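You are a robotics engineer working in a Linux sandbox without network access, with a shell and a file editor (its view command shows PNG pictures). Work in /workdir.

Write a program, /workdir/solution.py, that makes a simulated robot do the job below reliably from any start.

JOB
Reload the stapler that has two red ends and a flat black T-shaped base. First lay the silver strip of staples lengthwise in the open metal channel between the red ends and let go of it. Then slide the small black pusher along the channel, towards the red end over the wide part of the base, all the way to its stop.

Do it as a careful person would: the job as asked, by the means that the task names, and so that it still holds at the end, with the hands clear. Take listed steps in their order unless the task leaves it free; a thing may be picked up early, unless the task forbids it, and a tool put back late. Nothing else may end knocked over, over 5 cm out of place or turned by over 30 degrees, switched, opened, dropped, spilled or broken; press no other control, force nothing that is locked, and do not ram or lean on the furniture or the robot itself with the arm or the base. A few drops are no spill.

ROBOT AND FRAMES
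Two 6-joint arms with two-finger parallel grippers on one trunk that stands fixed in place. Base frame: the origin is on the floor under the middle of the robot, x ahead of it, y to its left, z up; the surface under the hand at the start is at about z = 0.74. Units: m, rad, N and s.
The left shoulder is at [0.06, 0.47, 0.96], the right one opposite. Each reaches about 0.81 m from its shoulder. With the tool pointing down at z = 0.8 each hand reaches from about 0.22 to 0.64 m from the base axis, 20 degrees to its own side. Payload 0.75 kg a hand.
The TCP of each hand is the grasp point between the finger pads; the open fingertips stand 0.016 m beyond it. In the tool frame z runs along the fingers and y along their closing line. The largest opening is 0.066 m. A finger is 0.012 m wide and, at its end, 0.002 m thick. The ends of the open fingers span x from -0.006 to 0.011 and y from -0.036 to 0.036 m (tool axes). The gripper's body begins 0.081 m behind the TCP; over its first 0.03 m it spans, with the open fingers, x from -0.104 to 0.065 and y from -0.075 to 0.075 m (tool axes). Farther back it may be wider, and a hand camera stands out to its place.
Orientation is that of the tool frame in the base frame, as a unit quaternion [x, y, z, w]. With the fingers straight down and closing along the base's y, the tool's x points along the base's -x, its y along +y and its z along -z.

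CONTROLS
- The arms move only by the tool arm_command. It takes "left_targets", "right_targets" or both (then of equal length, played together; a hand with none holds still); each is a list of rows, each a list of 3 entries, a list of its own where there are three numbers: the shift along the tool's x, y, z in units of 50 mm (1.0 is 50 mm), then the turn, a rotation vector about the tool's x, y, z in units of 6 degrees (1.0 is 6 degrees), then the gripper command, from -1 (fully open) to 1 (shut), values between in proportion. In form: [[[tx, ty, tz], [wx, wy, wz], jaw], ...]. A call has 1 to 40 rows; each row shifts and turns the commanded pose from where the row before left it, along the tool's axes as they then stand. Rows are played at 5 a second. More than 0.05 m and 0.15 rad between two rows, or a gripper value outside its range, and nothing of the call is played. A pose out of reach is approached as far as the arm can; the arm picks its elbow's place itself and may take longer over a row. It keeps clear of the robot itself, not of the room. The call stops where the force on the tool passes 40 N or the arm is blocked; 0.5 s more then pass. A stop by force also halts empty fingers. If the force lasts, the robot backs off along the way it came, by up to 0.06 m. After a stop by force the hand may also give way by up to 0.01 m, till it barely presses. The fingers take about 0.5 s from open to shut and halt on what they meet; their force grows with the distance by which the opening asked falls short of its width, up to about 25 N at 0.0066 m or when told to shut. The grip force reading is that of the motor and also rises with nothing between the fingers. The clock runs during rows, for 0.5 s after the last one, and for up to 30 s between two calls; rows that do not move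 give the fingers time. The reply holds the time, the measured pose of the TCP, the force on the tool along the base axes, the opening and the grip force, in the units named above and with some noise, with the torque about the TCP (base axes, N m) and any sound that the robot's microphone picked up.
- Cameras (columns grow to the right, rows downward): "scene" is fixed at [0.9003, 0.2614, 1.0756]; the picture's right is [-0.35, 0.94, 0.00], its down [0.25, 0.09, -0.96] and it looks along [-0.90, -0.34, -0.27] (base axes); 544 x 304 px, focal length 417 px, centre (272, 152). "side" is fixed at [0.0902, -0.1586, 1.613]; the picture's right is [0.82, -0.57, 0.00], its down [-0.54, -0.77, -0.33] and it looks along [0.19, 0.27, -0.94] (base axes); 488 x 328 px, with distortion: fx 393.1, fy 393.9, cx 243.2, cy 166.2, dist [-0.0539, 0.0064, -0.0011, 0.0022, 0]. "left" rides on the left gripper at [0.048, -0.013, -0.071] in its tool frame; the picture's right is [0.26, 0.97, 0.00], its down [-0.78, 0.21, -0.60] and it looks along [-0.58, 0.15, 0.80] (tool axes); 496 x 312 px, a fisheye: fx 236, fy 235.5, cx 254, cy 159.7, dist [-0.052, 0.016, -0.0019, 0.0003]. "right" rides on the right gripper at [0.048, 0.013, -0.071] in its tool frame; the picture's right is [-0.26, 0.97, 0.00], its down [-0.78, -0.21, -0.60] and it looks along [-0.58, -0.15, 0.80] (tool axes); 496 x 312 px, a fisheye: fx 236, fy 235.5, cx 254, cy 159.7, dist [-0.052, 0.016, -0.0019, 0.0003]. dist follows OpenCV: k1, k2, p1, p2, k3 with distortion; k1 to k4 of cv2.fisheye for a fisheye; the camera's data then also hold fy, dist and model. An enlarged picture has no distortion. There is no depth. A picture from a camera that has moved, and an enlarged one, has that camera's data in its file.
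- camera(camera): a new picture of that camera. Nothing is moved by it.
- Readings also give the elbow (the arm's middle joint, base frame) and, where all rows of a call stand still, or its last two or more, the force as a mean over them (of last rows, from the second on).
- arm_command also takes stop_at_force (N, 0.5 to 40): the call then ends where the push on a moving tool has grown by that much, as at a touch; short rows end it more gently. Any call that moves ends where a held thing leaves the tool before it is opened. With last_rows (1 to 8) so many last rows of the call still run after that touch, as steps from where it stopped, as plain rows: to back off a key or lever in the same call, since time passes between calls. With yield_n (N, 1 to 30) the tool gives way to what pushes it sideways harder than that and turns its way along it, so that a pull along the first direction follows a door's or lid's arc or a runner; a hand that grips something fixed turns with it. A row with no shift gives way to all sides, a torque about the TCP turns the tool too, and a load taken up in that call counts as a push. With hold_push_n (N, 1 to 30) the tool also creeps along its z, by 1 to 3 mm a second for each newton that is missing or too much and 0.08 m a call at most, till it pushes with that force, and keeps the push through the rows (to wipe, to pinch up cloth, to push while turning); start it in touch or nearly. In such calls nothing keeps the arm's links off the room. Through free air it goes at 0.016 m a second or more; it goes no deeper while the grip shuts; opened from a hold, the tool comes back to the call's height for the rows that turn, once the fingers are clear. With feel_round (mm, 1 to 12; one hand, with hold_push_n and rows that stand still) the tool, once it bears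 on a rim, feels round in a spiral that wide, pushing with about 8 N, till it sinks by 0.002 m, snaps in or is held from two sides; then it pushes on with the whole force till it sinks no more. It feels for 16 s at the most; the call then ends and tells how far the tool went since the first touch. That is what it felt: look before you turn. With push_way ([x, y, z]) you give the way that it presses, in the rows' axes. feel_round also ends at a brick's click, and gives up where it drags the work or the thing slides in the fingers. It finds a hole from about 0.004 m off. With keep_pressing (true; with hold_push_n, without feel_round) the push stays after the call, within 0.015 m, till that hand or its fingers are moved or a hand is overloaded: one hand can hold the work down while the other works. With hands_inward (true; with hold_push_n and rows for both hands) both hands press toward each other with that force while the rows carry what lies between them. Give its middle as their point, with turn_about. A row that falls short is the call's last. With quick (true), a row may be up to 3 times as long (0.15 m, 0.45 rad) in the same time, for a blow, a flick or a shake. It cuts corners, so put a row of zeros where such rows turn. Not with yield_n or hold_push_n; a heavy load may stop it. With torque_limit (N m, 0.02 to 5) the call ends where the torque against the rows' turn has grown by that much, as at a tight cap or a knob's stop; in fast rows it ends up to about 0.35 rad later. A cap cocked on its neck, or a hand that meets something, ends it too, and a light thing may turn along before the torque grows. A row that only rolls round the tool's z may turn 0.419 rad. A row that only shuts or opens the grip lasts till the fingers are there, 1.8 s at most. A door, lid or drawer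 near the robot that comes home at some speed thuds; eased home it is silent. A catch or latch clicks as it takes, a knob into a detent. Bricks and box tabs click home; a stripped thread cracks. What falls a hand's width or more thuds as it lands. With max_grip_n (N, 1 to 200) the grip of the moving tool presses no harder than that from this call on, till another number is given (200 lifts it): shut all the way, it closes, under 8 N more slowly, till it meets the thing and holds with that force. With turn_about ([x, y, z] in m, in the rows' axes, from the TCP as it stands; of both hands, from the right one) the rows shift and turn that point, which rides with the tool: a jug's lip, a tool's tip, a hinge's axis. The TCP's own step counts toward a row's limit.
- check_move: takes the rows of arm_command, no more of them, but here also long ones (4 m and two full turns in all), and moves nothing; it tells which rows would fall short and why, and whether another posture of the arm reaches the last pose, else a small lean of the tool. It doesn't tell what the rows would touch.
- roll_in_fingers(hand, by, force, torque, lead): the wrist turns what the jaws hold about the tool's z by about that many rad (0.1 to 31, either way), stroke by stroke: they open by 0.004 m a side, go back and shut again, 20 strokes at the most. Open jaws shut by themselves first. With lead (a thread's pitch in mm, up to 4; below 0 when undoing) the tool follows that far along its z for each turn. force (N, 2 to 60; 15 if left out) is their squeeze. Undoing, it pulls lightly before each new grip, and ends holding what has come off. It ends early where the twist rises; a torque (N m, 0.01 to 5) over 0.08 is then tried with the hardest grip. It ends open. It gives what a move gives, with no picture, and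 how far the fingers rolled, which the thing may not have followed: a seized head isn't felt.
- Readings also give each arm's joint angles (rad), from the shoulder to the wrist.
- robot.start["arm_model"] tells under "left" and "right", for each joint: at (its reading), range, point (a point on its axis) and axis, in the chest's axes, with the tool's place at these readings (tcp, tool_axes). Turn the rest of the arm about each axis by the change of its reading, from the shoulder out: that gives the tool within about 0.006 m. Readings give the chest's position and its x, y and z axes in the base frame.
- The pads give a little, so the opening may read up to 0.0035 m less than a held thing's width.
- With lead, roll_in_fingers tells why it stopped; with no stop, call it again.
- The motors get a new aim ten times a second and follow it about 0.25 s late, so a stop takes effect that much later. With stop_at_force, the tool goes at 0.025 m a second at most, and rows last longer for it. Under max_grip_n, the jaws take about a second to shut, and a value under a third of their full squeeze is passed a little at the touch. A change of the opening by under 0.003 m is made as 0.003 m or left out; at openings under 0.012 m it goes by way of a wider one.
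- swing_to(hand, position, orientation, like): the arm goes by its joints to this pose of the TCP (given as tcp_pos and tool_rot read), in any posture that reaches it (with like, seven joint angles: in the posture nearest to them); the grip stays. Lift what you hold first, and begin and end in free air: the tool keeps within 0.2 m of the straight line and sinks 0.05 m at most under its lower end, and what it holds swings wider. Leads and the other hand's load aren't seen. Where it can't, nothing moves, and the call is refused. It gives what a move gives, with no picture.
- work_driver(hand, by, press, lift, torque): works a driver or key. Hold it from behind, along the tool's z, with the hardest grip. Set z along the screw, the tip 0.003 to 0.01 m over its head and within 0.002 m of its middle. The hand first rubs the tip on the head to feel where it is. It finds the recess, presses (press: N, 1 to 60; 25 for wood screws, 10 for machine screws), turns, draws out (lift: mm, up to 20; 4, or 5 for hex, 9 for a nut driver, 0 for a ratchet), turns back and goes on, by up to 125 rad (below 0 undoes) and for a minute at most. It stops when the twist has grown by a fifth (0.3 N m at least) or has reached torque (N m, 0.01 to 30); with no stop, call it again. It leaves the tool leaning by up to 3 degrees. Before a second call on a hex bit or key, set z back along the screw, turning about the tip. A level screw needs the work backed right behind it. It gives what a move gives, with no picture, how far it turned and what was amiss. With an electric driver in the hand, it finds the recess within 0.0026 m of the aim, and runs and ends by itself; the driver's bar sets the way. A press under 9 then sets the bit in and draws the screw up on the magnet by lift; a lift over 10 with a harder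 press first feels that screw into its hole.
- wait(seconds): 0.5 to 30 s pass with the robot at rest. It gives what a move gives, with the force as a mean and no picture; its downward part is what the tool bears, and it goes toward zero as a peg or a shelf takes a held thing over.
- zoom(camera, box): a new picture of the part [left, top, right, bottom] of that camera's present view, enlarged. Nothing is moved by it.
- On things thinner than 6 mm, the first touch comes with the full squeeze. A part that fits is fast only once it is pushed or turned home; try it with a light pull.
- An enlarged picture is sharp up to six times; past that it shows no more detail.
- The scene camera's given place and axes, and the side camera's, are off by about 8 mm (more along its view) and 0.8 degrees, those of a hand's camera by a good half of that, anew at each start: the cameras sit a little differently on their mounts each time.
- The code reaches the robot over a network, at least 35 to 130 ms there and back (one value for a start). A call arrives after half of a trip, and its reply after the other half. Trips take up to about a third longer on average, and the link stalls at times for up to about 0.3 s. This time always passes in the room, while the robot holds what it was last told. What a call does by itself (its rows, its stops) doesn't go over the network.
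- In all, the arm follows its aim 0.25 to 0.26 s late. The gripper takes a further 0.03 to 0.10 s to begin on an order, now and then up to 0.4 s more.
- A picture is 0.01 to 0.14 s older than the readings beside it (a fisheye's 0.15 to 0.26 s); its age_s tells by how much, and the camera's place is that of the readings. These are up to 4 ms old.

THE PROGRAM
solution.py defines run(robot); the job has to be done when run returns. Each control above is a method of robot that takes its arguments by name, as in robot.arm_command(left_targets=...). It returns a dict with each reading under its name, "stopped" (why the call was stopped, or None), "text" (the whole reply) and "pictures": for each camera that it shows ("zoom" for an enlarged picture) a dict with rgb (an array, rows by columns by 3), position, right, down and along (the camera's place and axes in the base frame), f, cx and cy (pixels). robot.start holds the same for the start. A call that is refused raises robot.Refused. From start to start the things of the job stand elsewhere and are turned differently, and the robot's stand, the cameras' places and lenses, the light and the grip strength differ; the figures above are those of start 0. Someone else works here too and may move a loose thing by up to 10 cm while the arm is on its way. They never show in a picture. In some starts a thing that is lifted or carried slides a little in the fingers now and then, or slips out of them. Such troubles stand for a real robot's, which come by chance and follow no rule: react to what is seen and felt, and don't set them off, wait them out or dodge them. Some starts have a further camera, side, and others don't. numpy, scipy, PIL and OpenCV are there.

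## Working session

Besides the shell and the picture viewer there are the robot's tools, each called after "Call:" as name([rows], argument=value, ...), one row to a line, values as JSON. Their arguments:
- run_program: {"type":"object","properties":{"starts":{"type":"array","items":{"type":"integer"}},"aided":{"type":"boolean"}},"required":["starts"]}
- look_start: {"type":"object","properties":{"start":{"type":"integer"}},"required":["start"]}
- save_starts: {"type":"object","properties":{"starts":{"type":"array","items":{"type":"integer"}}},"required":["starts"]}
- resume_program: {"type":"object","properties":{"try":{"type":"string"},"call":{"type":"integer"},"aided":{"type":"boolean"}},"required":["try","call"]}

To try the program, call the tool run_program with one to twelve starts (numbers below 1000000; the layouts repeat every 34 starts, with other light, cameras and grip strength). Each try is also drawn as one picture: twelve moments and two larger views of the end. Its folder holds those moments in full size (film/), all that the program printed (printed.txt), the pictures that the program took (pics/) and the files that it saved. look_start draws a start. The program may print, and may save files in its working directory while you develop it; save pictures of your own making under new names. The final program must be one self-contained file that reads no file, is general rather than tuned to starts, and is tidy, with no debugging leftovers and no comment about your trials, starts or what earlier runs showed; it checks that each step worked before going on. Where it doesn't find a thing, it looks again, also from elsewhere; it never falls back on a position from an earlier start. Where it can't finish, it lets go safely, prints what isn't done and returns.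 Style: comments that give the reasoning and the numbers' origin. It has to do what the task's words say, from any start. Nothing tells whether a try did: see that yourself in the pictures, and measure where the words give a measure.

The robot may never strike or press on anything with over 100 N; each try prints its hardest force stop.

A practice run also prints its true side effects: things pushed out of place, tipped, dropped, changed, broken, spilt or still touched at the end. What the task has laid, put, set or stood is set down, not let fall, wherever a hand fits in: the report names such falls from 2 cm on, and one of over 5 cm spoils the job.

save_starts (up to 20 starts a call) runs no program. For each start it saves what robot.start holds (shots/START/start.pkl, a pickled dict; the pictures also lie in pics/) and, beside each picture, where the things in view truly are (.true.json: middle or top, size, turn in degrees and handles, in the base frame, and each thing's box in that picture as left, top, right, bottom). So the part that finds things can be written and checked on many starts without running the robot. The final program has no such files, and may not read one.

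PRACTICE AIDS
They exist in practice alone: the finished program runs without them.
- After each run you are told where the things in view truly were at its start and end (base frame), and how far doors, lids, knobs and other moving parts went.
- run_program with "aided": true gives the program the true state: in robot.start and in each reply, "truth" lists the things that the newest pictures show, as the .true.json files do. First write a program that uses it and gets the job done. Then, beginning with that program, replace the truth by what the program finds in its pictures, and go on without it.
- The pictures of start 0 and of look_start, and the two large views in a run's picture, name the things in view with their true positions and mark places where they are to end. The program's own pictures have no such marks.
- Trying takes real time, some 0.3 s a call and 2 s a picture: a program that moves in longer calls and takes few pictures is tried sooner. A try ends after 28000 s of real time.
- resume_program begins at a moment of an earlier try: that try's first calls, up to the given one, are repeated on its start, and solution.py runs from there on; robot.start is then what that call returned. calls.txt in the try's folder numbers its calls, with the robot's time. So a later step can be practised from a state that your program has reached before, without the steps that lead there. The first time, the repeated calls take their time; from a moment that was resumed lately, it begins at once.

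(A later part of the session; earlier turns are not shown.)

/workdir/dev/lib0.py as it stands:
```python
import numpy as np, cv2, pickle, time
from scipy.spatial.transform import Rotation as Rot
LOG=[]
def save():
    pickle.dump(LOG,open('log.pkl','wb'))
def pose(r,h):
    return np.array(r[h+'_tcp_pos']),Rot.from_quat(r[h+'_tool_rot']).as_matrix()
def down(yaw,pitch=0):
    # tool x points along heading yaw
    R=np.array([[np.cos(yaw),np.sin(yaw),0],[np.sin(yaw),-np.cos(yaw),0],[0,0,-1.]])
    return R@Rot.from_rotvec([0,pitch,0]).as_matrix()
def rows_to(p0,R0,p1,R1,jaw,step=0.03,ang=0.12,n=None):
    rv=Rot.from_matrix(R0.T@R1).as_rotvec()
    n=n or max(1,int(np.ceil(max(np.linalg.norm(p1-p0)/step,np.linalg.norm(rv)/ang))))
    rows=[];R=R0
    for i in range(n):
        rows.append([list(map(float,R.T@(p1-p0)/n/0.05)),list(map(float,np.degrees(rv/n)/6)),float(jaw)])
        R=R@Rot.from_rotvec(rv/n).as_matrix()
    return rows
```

View /workdir/dev/m1.png

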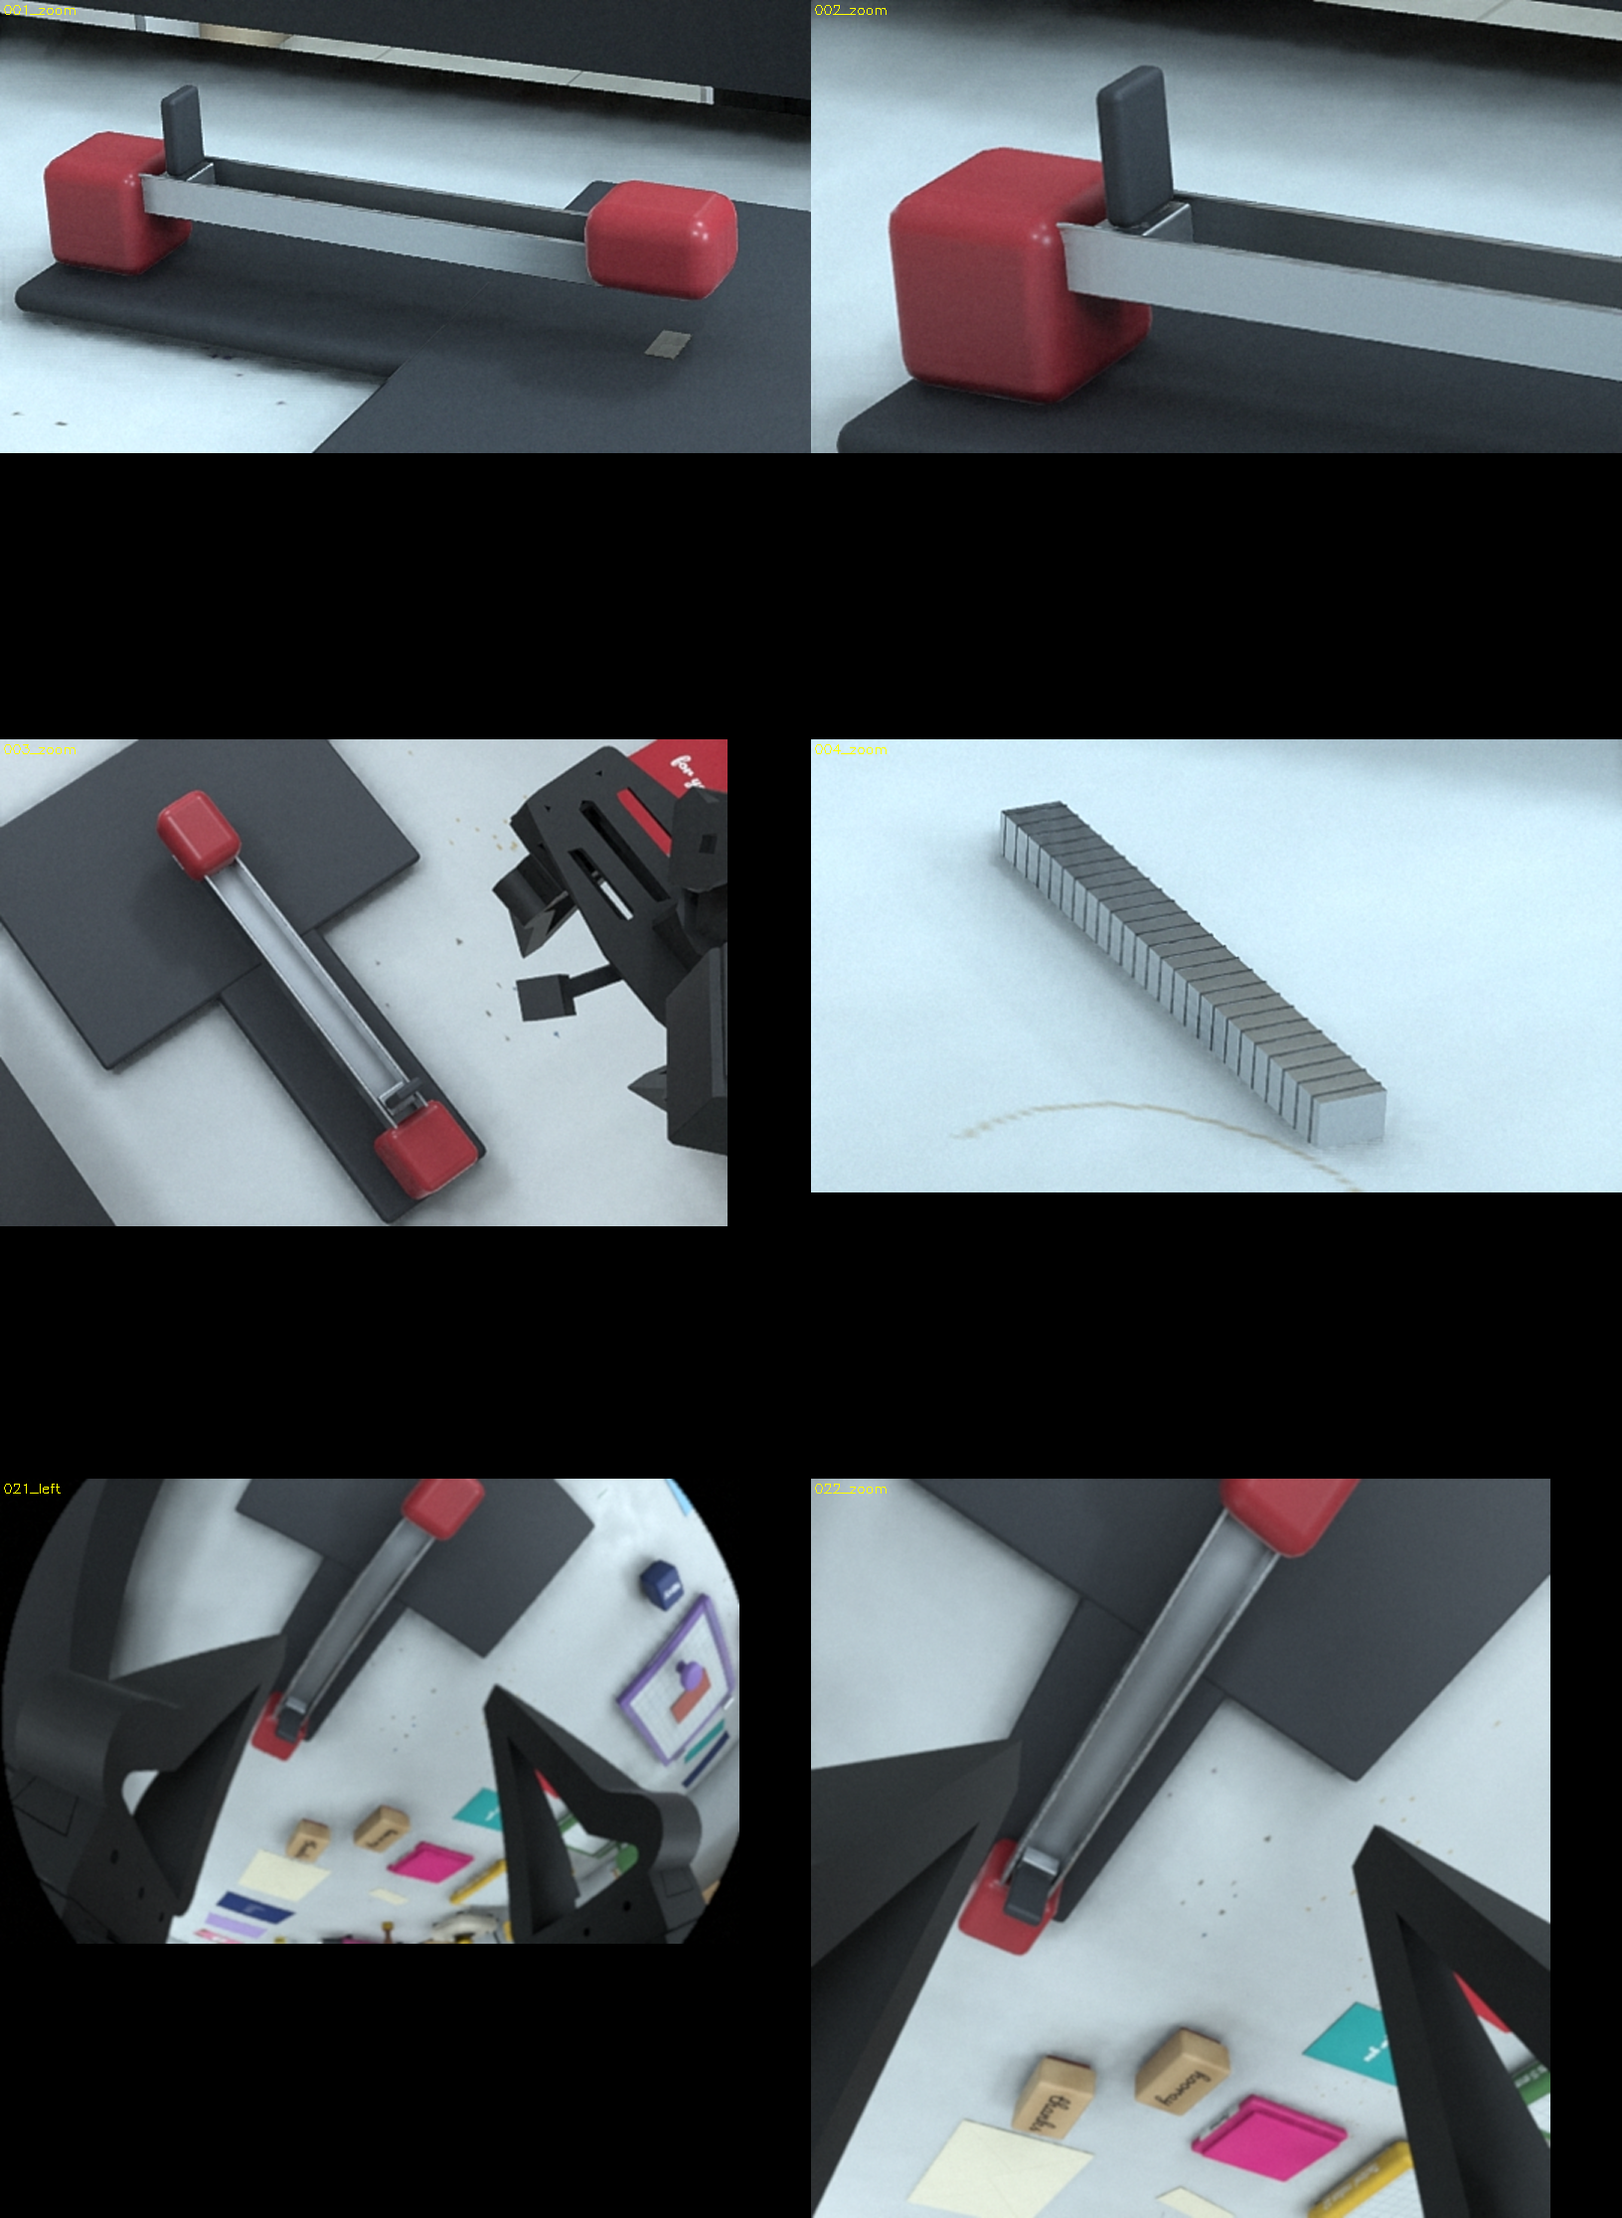

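```bash
cd /workdir; cat dev/lib0.py > solution.py; cat >> solution.py <<'E'
np.set_printoptions(precision=4,suppress=True,linewidth=200)
def run(robot):
    S={'r':robot.start}
    cmd={h:list(pose(robot.start,h)) for h in('left','right')}
    out=open('out.txt','w')
    def P(*a): print(*a,file=out,flush=True)
    def rec(tag,r):
        LOG.append((tag,r,{k:v for k,v in S['r'].items() if k not in('pictures','text','truth')})); return r
    def go(h,p,R,jaw=-1,still=1,**k):
        p=np.array(p,float)
        rows=rows_to(*cmd[h],p,R,jaw,**k)+[[[0,0,0],[0,0,0],jaw]]*still
        r=S['r']=robot.arm_command(**{h+'_targets':rows}); cmd[h]=[p,R]
        q,Q=pose(r,h)
        P(h,'t',r['t'],'cmd',p,'err mm',(q-p)*1e3,'deg',np.degrees(Rot.from_matrix(Q@R.T).as_rotvec()).round(2),r[h+'_contact_force'],r[h+'_grip_width'],r[h+'_grip_force'],r['stopped'],[k for k in r if 'reach' in k])
    def z(tag,cam,box):
        try:
            r=rec(tag,robot.zoom(camera=cam,box=box)); q=r['pictures']['zoom']; P(len(LOG)-1,tag,box,q['rgb'].shape,q['f'],q['cx'],q['cy'],q['along'])
        except robot.Refused as e: P('refused',tag,e)
    go('left',[.33,.30,.95],down(np.radians(180)))
    z('scene','scene',[125,180,335,304]); z('side','side',[220,110,380,270])
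    z('full','right',[0,0,496,312]); z('out','right',[100,-60,400,240]); z('mid','right',[92,0,404,312]); z('corner','right',[40,0,140,100])
    for i,(p,yaw,pit) in enumerate([([.34,-.07,.95],270,0),([.34,-.07,.88],270,0),([.34,-.07,.84],270,0),([.30,-.07,.90],180,0),([.32,-.13,.86],180,0),([.32,-.0,.86],180,0),([.34,-.13,.86],180,-25),([.34,-.0,.85],180,-25),([.34,-.08,.88],225,15)]):
        go('right',p,down(np.radians(yaw),np.radians(pit)))
        z('R%d'%i,'right',[92,0,404,312]); z('Rz%d'%i,'right',[170,0,340,170])
    R=down(np.radians(270)); p=np.array([.34,-.07,.84])
    go('right',p+[0,0,.03],R);go('right',p,R)
    for jaw in(0.0,0.6,1):
        go('right',p,R,jaw,still=3); z('jaw','right',[92,0,404,312]); z('jawscene','scene',[160,130,260,230])
    for ax in range(3):
        for d in [1,1,1,1,1,1,-1,-1,-1,-1,-1,-1]:
            p=p+np.eye(3)[ax]*d*.0015; go('right',p,R,0.6,still=0)
    go('right',[.35,-.3,1.0],down(np.radians(180)))
    for i,(zz,yaw,pit) in enumerate([(.9,217,0),(.82,217,0),(.785,217,0),(.785,217,20)]):
        go('left',[.303,.213,zz],down(np.radians(yaw),np.radians(pit)))
        z('L%d'%i,'left',[92,0,404,312]); z('Lz%d'%i,'left',[170,0,340,170]); z('Ls','scene',[330,190,450,290])
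    save()
E
```

```text
(no output)
```

Call:
run_program(starts=[0], aided=true)

```text
start 0: the program ran to its end; ended at 69 s after 98 calls; force stops 0; side effects: none; picture: runs/004_start0/film.png
truly, at the start (base frame, m): staple strip middle [0.303, 0.213, 0.744], turned -53.0 degrees; booklet stapler staple channel top [0.34, -0.08, 0.776], turned 180.0 degrees; booklet stapler staple pusher middle [0.34, -0.15, 0.793], slid to 0.0 (shut 0.0, open 0.046); booklet stapler arm middle [0.34, -0.01, 0.785], turned to -0.0 degrees (shut 0.0, open 5.0); booklet stapler middle [0.34, -0.05, 0.765], turned 180.0 degrees; rubber stamp middle [0.5, -0.27, 0.753], turned -90.0 degrees; rubber stamp middle [0.44, -0.34, 0.753], turned -84.0 degrees; ink cube middle [0.54, 0.12, 0.755], turned -100.0 degrees; gift tag middle [0.633, -0.19, 0.741], turned -85.0 degrees; gift tag middle [0.633, -0.1, 0.741], turned -94.0 degrees; card blank middle [0.46, 0.26, 0.741], turned -91.0 degrees; open ink pad middle [0.62, -0.32, 0.747], turned -90.0 degrees; envelope middle [0.46, -0.49, 0.741], turned -88.0 degrees; stamp platform lid middle [0.702, 0.09, 0.762], turned to -0.8 degrees (shut 0.0, open 168.0); card scrap middle [0.64, -0.45, 0.741], turned -105.0 degrees; eyelet press lever middle [0.821, -0.12, 0.941], turned to -0.0 degrees (shut 0.0, open 46.0)
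truly, at the end (base frame, m): staple strip middle [0.303, 0.213, 0.744], turned -53.0 degrees; booklet stapler staple channel top [0.34, -0.08, 0.776], turned 180.0 degrees; booklet stapler staple pusher middle [0.34, -0.15, 0.793], slid to 0.0 (shut 0.0, open 0.046); card blank middle [0.46, 0.26, 0.741], turned -91.0 degrees; booklet stapler arm middle [0.34, -0.01, 0.785], turned to -0.0 degrees (shut 0.0, open 5.0); booklet stapler middle [0.34, -0.05, 0.765], turned 180.0 degrees; ink cube middle [0.54, 0.12, 0.755], turned -100.0 degrees; rubber stamp middle [0.44, -0.34, 0.753], turned -84.0 degrees; card blank middle [0.46, 0.42, 0.741], turned -88.0 degrees; rubber stamp middle [0.5, -0.27, 0.753], turned -90.0 degrees; card blank middle [0.62, 0.3, 0.741], turned -91.0 degrees; envelope middle [0.46, -0.49, 0.741], turned -88.0 degrees; open ink pad middle [0.62, -0.32, 0.747], turned -90.0 degrees; gift tag middle [0.633, -0.19, 0.741], turned -85.0 degrees; card scrap middle [0.47, 0.59, 0.741], turned -80.0 degrees; card scrap middle [0.64, -0.45, 0.741], turned -105.0 degrees
truly, parts that move: booklet stapler staple pusher slides from 0 (shut) to 46 (open) mm: 0 at the start, 0 to 0 on the way, 0 at the end; booklet stapler arm turns from 0 (shut) to 5 (open) degrees: -0 at the start, -0 to -0 on the way, -0 at the end; stamp platform lid turns from 0 (shut) to 168 (open) degrees: -0.8 at the start, -0.8 to -0.8 on the way, -0.8 at the end; eyelet press lever turns from 0 (shut) to 46 (open) degrees: -0 at the start, -0 to -0 on the way, -0 at the end
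```

```bash
cd /workdir; cat runs/*4_start0/out.txt
```

```text
left t 2.4 cmd [0.33 0.3  0.95] err mm [-1.4 -0.6 -3.4] deg [0.23 0.92 0.11] [11.2, -9.0, 1.0] 0.0659 0.1 None []
0 scene [125, 180, 335, 304] (304, 544, 3) 1023.2 375.0 -68.6 [-0.901  -0.3411 -0.2682]
1 side [220, 110, 380, 270] (327, 488, 3) 799.4 127.5 114.5 [ 0.1894  0.2722 -0.9434]
2 full [0, 0, 496, 312] (496, 496, 3) 115.7 247.8 247.8 [ 0.5675 -0.16   -0.8077]
refused out -60 is not a number from 0 to 312
3 mid [92, 0, 404, 312] (496, 496, 3) 233.7 263.0 257.3 [ 0.5675 -0.16   -0.8077]
4 corner [40, 0, 140, 100] (496, 496, 3) 267.1 572.5 572.5 [ 0.5675 -0.16   -0.8077]
right t 6.2 cmd [ 0.34 -0.07  0.95] err mm [ 0.6 -1.6  3.2] deg [-0.08 -0.24 -0.16] [-11.8, -17.1, -4.7] 0.0659 0.1 None []
5 R0 [92, 0, 404, 312] (496, 496, 3) 233.7 263.0 257.3 [ 0.1567  0.5753 -0.8028]
6 Rz0 [170, 0, 340, 170] (496, 496, 3) 525.3 244.5 469.6 [ 0.1567  0.5752 -0.8028]
right t 7.7 cmd [ 0.34 -0.07  0.88] err mm [2.7 1.  7.8] deg [ 0.32 -0.49 -0.16] [2.7, 3.6, 5.7] 0.0659 0.1 None []
7 R1 [92, 0, 404, 312] (496, 496, 3) 233.7 263.0 257.3 [ 0.1596  0.5817 -0.7976]
8 Rz1 [170, 0, 340, 170] (496, 496, 3) 525.3 244.5 469.6 [ 0.1596  0.5817 -0.7976]
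right t 8.9 cmd [ 0.34 -0.07  0.84] err mm [3.1 1.6 8.2] deg [ 0.4  -0.4  -0.08] [3.5, 3.6, 6.8] 0.0659 0.1 None []
9 R2 [92, 0, 404, 312] (496, 496, 3) 233.7 263.0 257.3 [ 0.1596  0.5821 -0.7973]
10 Rz2 [170, 0, 340, 170] (496, 496, 3) 525.3 244.5 469.6 [ 0.1596  0.5821 -0.7973]
right t 12.6 cmd [ 0.3  -0.07  0.9 ] err mm [  2.2  -0.3 -10.3] deg [-1.15  0.23  0.23] [10.5, 16.9, -2.1] 0.0659 0.2 None []
11 R3 [92, 0, 404, 312] (496, 496, 3) 233.7 263.0 257.3 [ 0.5725 -0.1667 -0.8029]
12 Rz3 [170, 0, 340, 170] (496, 496, 3) 525.3 244.5 469.6 [ 0.5725 -0.1667 -0.8029]
right t 14.0 cmd [ 0.32 -0.13  0.86] err mm [ 0.5  0.1 -7.1] deg [-0.92  0.34  0.11] [10.8, 15.2, -3.3] 0.0659 0.1 None []
13 R4 [92, 0, 404, 312] (496, 496, 3) 233.7 263.0 257.3 [ 0.5702 -0.1642 -0.8049]
14 Rz4 [170, 0, 340, 170] (496, 496, 3) 525.3 244.5 469.6 [ 0.5702 -0.1642 -0.8049]
right t 15.9 cmd [ 0.32 -0.    0.86] err mm [ 1.5 -2.5  3.2] deg [ 0.23 -0.34  0.11] [-11.4, -21.7, -1.3] 0.0659 0.0 None []
15 R5 [92, 0, 404, 312] (496, 496, 3) 233.7 263.0 257.3 [ 0.5811 -0.1484 -0.8002]
16 Rz5 [170, 0, 340, 170] (496, 496, 3) 525.3 244.5 469.6 [ 0.5811 -0.1484 -0.8002]
right t 17.7 cmd [ 0.34 -0.13  0.86] err mm [-0.3  0.5 -6.8] deg [-0.99  0.63  0.25] [7.6, 15.1, -4.1] 0.0659 0.0 None []
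17 R6 [92, 0, 404, 312] (496, 496, 3) 233.7 263.0 257.3 [ 0.857  -0.1577 -0.4906]
18 Rz6 [170, 0, 340, 170] (496, 496, 3) 525.3 244.5 469.6 [ 0.8571 -0.1576 -0.4905]
right t 19.6 cmd [ 0.34 -0.    0.85] err mm [ 1.5 -1.9  3.9] deg [ 0.14 -0.18 -0.09] [-7.4, -19.0, -0.8] 0.0659 0.0 None []
19 R7 [92, 0, 404, 312] (496, 496, 3) 233.7 263.0 257.3 [ 0.8627 -0.1527 -0.482 ]
20 Rz7 [170, 0, 340, 170] (496, 496, 3) 525.3 244.5 469.6 [ 0.8627 -0.1527 -0.482 ]
right t 22.2 cmd [ 0.34 -0.08  0.88] err mm [ 0.7 -0.1  4.1] deg [ 0.09 -0.54 -0.05] [-11.6, -13.7, -0.6] 0.0659 0.0 None []
21 R8 [92, 0, 404, 312] (496, 496, 3) 233.7 263.0 257.3 [ 0.361  0.14  -0.922]
22 Rz8 [170, 0, 340, 170] (496, 496, 3) 525.3 244.5 469.6 [ 0.361  0.14  -0.922]
right t 24.5 cmd [ 0.34 -0.07  0.87] err mm [  1.6  -2.1 -11. ] deg [-1.46  0.65 -0.49] [13.5, 18.4, -3.1] 0.0659 0.0 None []
right t 25.6 cmd [ 0.34 -0.07  0.84] err mm [3.9 1.5 9. ] deg [ 0.49 -0.65 -0.16] [3.0, 3.9, 6.4] 0.0659 0.1 None []
right t 27.2 cmd [ 0.34 -0.07  0.84] err mm [2.  2.3 7.9] deg [ 0.49 -0.49  0.  ] [1.6, 1.4, 5.1] 0.033 0.1 None []
23 jaw [92, 0, 404, 312] (496, 496, 3) 233.7 263.0 257.3 [ 0.159   0.5837 -0.7962]
24 jawscene [160, 130, 260, 230] (304, 544, 3) 1268.8 460.5 66.9 [-0.901  -0.3411 -0.2682]
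right t 28.8 cmd [ 0.34 -0.07  0.84] err mm [2.5 1.9 7.9] deg [ 0.41 -0.73  0.  ] [1.2, 2.3, 4.6] 0.013 0.1 None []
25 jaw [92, 0, 404, 312] (496, 496, 3) 233.7 263.0 257.3 [ 0.1604  0.5825 -0.7968]
26 jawscene [160, 130, 260, 230] (304, 544, 3) 1268.8 460.5 66.9 [-0.901  -0.3411 -0.2682]
right t 30.5 cmd [ 0.34 -0.07  0.84] err mm [2.5 2.1 7.4] deg [ 0.49 -0.65  0.  ] [4.0, 4.8, 4.1] 0.0 19.6 None []
27 jaw [92, 0, 404, 312] (496, 496, 3) 233.7 263.0 257.3 [ 0.1607  0.584  -0.7957]
28 jawscene [160, 130, 260, 230] (304, 544, 3) 1268.8 460.5 66.9 [-0.901  -0.3411 -0.2682]
right t 31.8 cmd [ 0.3415 -0.07    0.84  ] err mm [1.6 1.7 6.7] deg [ 0.32 -0.81  0.08] [-2.2, -3.5, 3.6] 0.013 0.2 None []
right t 32.6 cmd [ 0.343 -0.07   0.84 ] err mm [0.  1.7 5.8] deg [ 0.32 -0.65  0.16] [-6.3, -8.3, 2.4] 0.013 0.0 None []
right t 33.3 cmd [ 0.3445 -0.07    0.84  ] err mm [-0.4 -0.2  4.2] deg [-0.   -0.49  0.  ] [-12.1, -14.7, 0.2] 0.013 0.0 None []
right t 34.1 cmd [ 0.346 -0.07   0.84 ] err mm [ 0.4 -0.8  3.4] deg [-0.   -0.49  0.  ] [-11.3, -15.7, 0.1] 0.013 0.2 None []
right t 34.8 cmd [ 0.3475 -0.07    0.84  ] err mm [-0.4 -0.4  3.8] deg [-0.   -0.49  0.  ] [-11.3, -15.3, 1.3] 0.013 0.0 None []
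right t 35.6 cmd [ 0.349 -0.07   0.84 ] err mm [ 0.1 -0.6  3.4] deg [-0.   -0.49  0.  ] [-12.2, -15.2, 0.6] 0.013 0.0 None []
right t 36.4 cmd [ 0.3475 -0.07    0.84  ] err mm [ 1.6 -0.7  3.4] deg [-0.   -0.49  0.  ] [-6.4, -7.7, 0.0] 0.013 0.0 None []
right t 37.1 cmd [ 0.346 -0.07   0.84 ] err mm [ 3.  -0.7  3.4] deg [-0.   -0.49  0.  ] [-2.0, -5.3, 0.8] 0.013 0.1 None []
right t 37.9 cmd [ 0.3445 -0.07    0.84  ] err mm [ 3.6 -0.3  3.4] deg [-0.   -0.49  0.16] [1.2, -0.7, 1.4] 0.013 0.0 None []
right t 38.6 cmd [ 0.343 -0.07   0.84 ] err mm [4.2 0.3 3. ] deg [-0.   -0.49  0.16] [6.0, 8.0, 3.0] 0.013 0.0 None []
right t 39.4 cmd [ 0.3415 -0.07    0.84  ] err mm [ 3.6 -0.1  1.7] deg [-0.24 -0.4   0.08] [5.1, 6.6, 3.6] 0.013 0.1 None []
right t 40.1 cmd [ 0.34 -0.07  0.84] err mm [ 3.6 -0.3  0.5] deg [-0.32 -0.32  0.08] [7.7, 9.1, 2.5] 0.013 0.0 None []
right t 40.9 cmd [ 0.34   -0.0685  0.84  ] err mm [ 1.9 -1.1  0.2] deg [-0.4  -0.24  0.08] [-0.6, -1.5, 1.4] 0.013 0.1 None []
right t 41.6 cmd [ 0.34  -0.067  0.84 ] err mm [ 1.5 -2.1  0.4] deg [-0.32 -0.32  0.08] [-9.2, -14.2, -0.1] 0.013 0.0 None []
right t 42.4 cmd [ 0.34   -0.0655  0.84  ] err mm [ 1.7 -2.5  1.5] deg [-0.16 -0.32  0.08] [-8.6, -14.8, -1.3] 0.013 0.1 None []
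right t 43.1 cmd [ 0.34  -0.064  0.84 ] err mm [ 1.7 -1.3  3.8] deg [-0.   -0.49  0.08] [-10.5, -16.4, 0.6] 0.013 0.1 None []
right t 43.9 cmd [ 0.34   -0.0625  0.84  ] err mm [ 2.1 -1.5  3.5] deg [-0.   -0.49  0.08] [-10.4, -17.1, 0.7] 0.013 0.1 None []
right t 44.6 cmd [ 0.34  -0.061  0.84 ] err mm [ 1.8 -1.3  3.8] deg [-0.   -0.49  0.16] [-11.0, -16.6, 0.0] 0.013 0.1 None []
right t 45.4 cmd [ 0.34   -0.0625  0.84  ] err mm [1.9 0.2 3.8] deg [-0.   -0.49  0.16] [0.0, -1.0, 2.6] 0.013 0.1 None []
right t 46.1 cmd [ 0.34  -0.064  0.84 ] err mm [1.9 1.7 3.8] deg [-0.   -0.49  0.16] [3.1, 5.0, 2.6] 0.013 0.0 None []
right t 46.9 cmd [ 0.34   -0.0655  0.84  ] err mm [1.6 2.3 3. ] deg [-0.08 -0.41  0.16] [5.6, 8.6, 3.1] 0.013 0.1 None []
right t 47.6 cmd [ 0.34  -0.067  0.84 ] err mm [1.2 1.7 0.8] deg [-0.32 -0.32  0.16] [6.4, 10.2, 2.0] 0.013 0.0 None []
right t 48.4 cmd [ 0.34   -0.0685  0.84  ] err mm [ 0.8  1.  -1.6] deg [-0.57 -0.08  0.16] [7.2, 11.1, 0.4] 0.013 0.1 None []
right t 49.2 cmd [ 0.34 -0.07  0.84] err mm [ 0.5  0.8 -3.2] deg [-0.65  0.    0.16] [8.1, 11.7, 0.9] 0.013 0.0 None []
right t 50.1 cmd [ 0.34   -0.07    0.8415] err mm [ 1.   0.4 -4.9] deg [-0.65  0.    0.  ] [4.2, 6.5, -2.4] 0.013 0.0 None []
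right t 50.9 cmd [ 0.34  -0.07   0.843] err mm [ 0.9  0.2 -6.6] deg [-0.65  0.    0.  ] [9.1, 13.1, -2.9] 0.013 0.1 None []
right t 51.6 cmd [ 0.34   -0.07    0.8445] err mm [ 0.6 -0.5 -8.1] deg [-0.81  0.16  0.  ] [7.3, 11.1, -3.3] 0.013 0.0 None []
right t 52.4 cmd [ 0.34  -0.07   0.846] err mm [ 0.3 -1.  -9.6] deg [-0.89  0.24  0.  ] [5.3, 6.9, -3.8] 0.013 0.1 None []
right t 53.1 cmd [ 0.34   -0.07    0.8475] err mm [ -0.1  -1.4 -11.1] deg [-1.13  0.32  0.  ] [8.3, 11.0, -5.1] 0.013 0.1 None []
right t 53.9 cmd [ 0.34  -0.07   0.849] err mm [ -0.3  -2.3 -12.6] deg [-1.3   0.32  0.  ] [3.5, 5.3, -6.7] 0.013 0.0 None []
right t 54.6 cmd [ 0.34   -0.07    0.8475] err mm [ -0.3  -2.3 -11.1] deg [-1.3   0.32  0.  ] [4.6, 7.3, -4.7] 0.013 0.1 None []
right t 55.4 cmd [ 0.34  -0.07   0.846] err mm [-0.3 -2.3 -9.6] deg [-1.3   0.32  0.  ] [5.9, 9.1, -4.9] 0.013 0.0 None []
right t 56.1 cmd [ 0.34   -0.07    0.8445] err mm [ 0.1 -1.4 -8. ] deg [-1.22  0.24  0.  ] [7.1, 10.6, -2.0] 0.013 0.1 None []
right t 56.9 cmd [ 0.34  -0.07   0.843] err mm [ 0.4 -1.  -6.5] deg [-0.97  0.16  0.  ] [7.3, 12.3, -1.5] 0.013 0.1 None []
right t 57.6 cmd [ 0.34   -0.07    0.8415] err mm [ 0.5 -0.6 -5.1] deg [-0.89  0.08  0.  ] [9.6, 13.6, -0.1] 0.013 0.0 None []
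right t 58.4 cmd [ 0.34 -0.07  0.84] err mm [ 0.7 -0.7 -4.4] deg [-0.81  0.16  0.  ] [8.5, 13.5, -0.4] 0.013 0.0 None []
right t 62.1 cmd [ 0.35 -0.3   1.  ] err mm [ 2.1  2.2 -2.3] deg [-0.23  0.46  0.23] [13.0, 7.3, 0.7] 0.0659 0.1 None []
left t 64.0 cmd [0.303 0.213 0.9  ] err mm [-1.6  2.9  4.5] deg [-0.4  -0.25 -0.06] [-7.3, 8.7, 1.8] 0.0659 0.1 None []
29 L0 [92, 0, 404, 312] (496, 496, 3) 233.7 263.0 257.3 [ 0.3709  0.4625 -0.8053]
30 Lz0 [170, 0, 340, 170] (496, 496, 3) 525.3 244.5 469.6 [ 0.371   0.4624 -0.8053]
31 Ls [330, 190, 450, 290] (304, 544, 3) 1268.8 -86.7 -115.5 [-0.901  -0.3411 -0.2682]
left t 65.5 cmd [0.303 0.213 0.82 ] err mm [ 2.3 -1.9  8. ] deg [-0.76 -0.62 -0.02] [3.0, -1.8, 7.0] 0.0659 0.1 None []
32 L1 [92, 0, 404, 312] (496, 496, 3) 233.7 263.0 257.3 [ 0.3756  0.4578 -0.8058]
33 Lz1 [170, 0, 340, 170] (496, 496, 3) 525.3 244.5 469.6 [ 0.3756  0.4578 -0.8058]
34 Ls [330, 190, 450, 290] (304, 544, 3) 1268.8 -86.7 -115.5 [-0.901  -0.3411 -0.2682]
left t 66.9 cmd [0.303 0.213 0.785] err mm [ 2.4 -2.   8. ] deg [-0.69 -0.47 -0.02] [1.4, -1.7, 7.0] 0.0659 0.0 None []
35 L2 [92, 0, 404, 312] (496, 496, 3) 233.7 263.0 257.3 [ 0.3752  0.4584 -0.8057]
36 Lz2 [170, 0, 340, 170] (496, 496, 3) 525.3 244.5 469.6 [ 0.3751  0.4585 -0.8056]
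37 Ls [330, 190, 450, 290] (304, 544, 3) 1268.8 -86.7 -115.5 [-0.901  -0.3411 -0.2682]
left t 68.4 cmd [0.303 0.213 0.785] err mm [-0.5 -1.   5.3] deg [-0.29 -0.54  0.04] [-9.5, 6.4, 3.7] 0.0659 0.1 None []
38 L3 [92, 0, 404, 312] (496, 496, 3) 233.7 263.0 257.3 [ 0.1278  0.2767 -0.9524]
39 Lz3 [170, 0, 340, 170] (496, 496, 3) 525.3 244.5 469.6 [ 0.1277  0.2767 -0.9524]
40 Ls [330, 190, 450, 290] (304, 544, 3) 1268.8 -86.7 -115.5 [-0.901  -0.3411 -0.2682]
```

```bash
cd /workdir; cat > dev/ml.py <<'E'
import sys,cv2,numpy as np,pickle
# usage: ml.py run ncols scale idx...
L=pickle.load(open(sys.argv[1]+'/log.pkl','rb'));nc=int(sys.argv[2]);sc=float(sys.argv[3]);idx=[int(a) for a in sys.argv[4:]]
ims=[list(L[i][1]['pictures'].values())[0]['rgb'][:,:,::-1].copy() for i in idx]
ims=[cv2.resize(i,None,fx=sc,fy=sc,interpolation=cv2.INTER_CUBIC if sc>1 else cv2.INTER_AREA) for i in ims]
H=max(i.shape[0] for i in ims);W=max(i.shape[1] for i in ims)
ims=[cv2.copyMakeBorder(i,0,H-i.shape[0],0,W-i.shape[1],0) for i in ims]
for i,f in zip(ims,idx): cv2.putText(i,'%d %s'%(f,L[f][0]),(3,14),0,0.45,(0,255,255),1)
while len(ims)%nc: ims.append(ims[0]*0)
cv2.imwrite('/workdir/dev/m1.png',np.vstack([np.hstack(ims[i:i+nc]) for i in range(0,len(ims),nc)]))
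E
python3 dev/ml.py runs/004_start0 4 1 5 7 9 25 13 15 17 19 32 35 36 38
```

```text
(no output)
```

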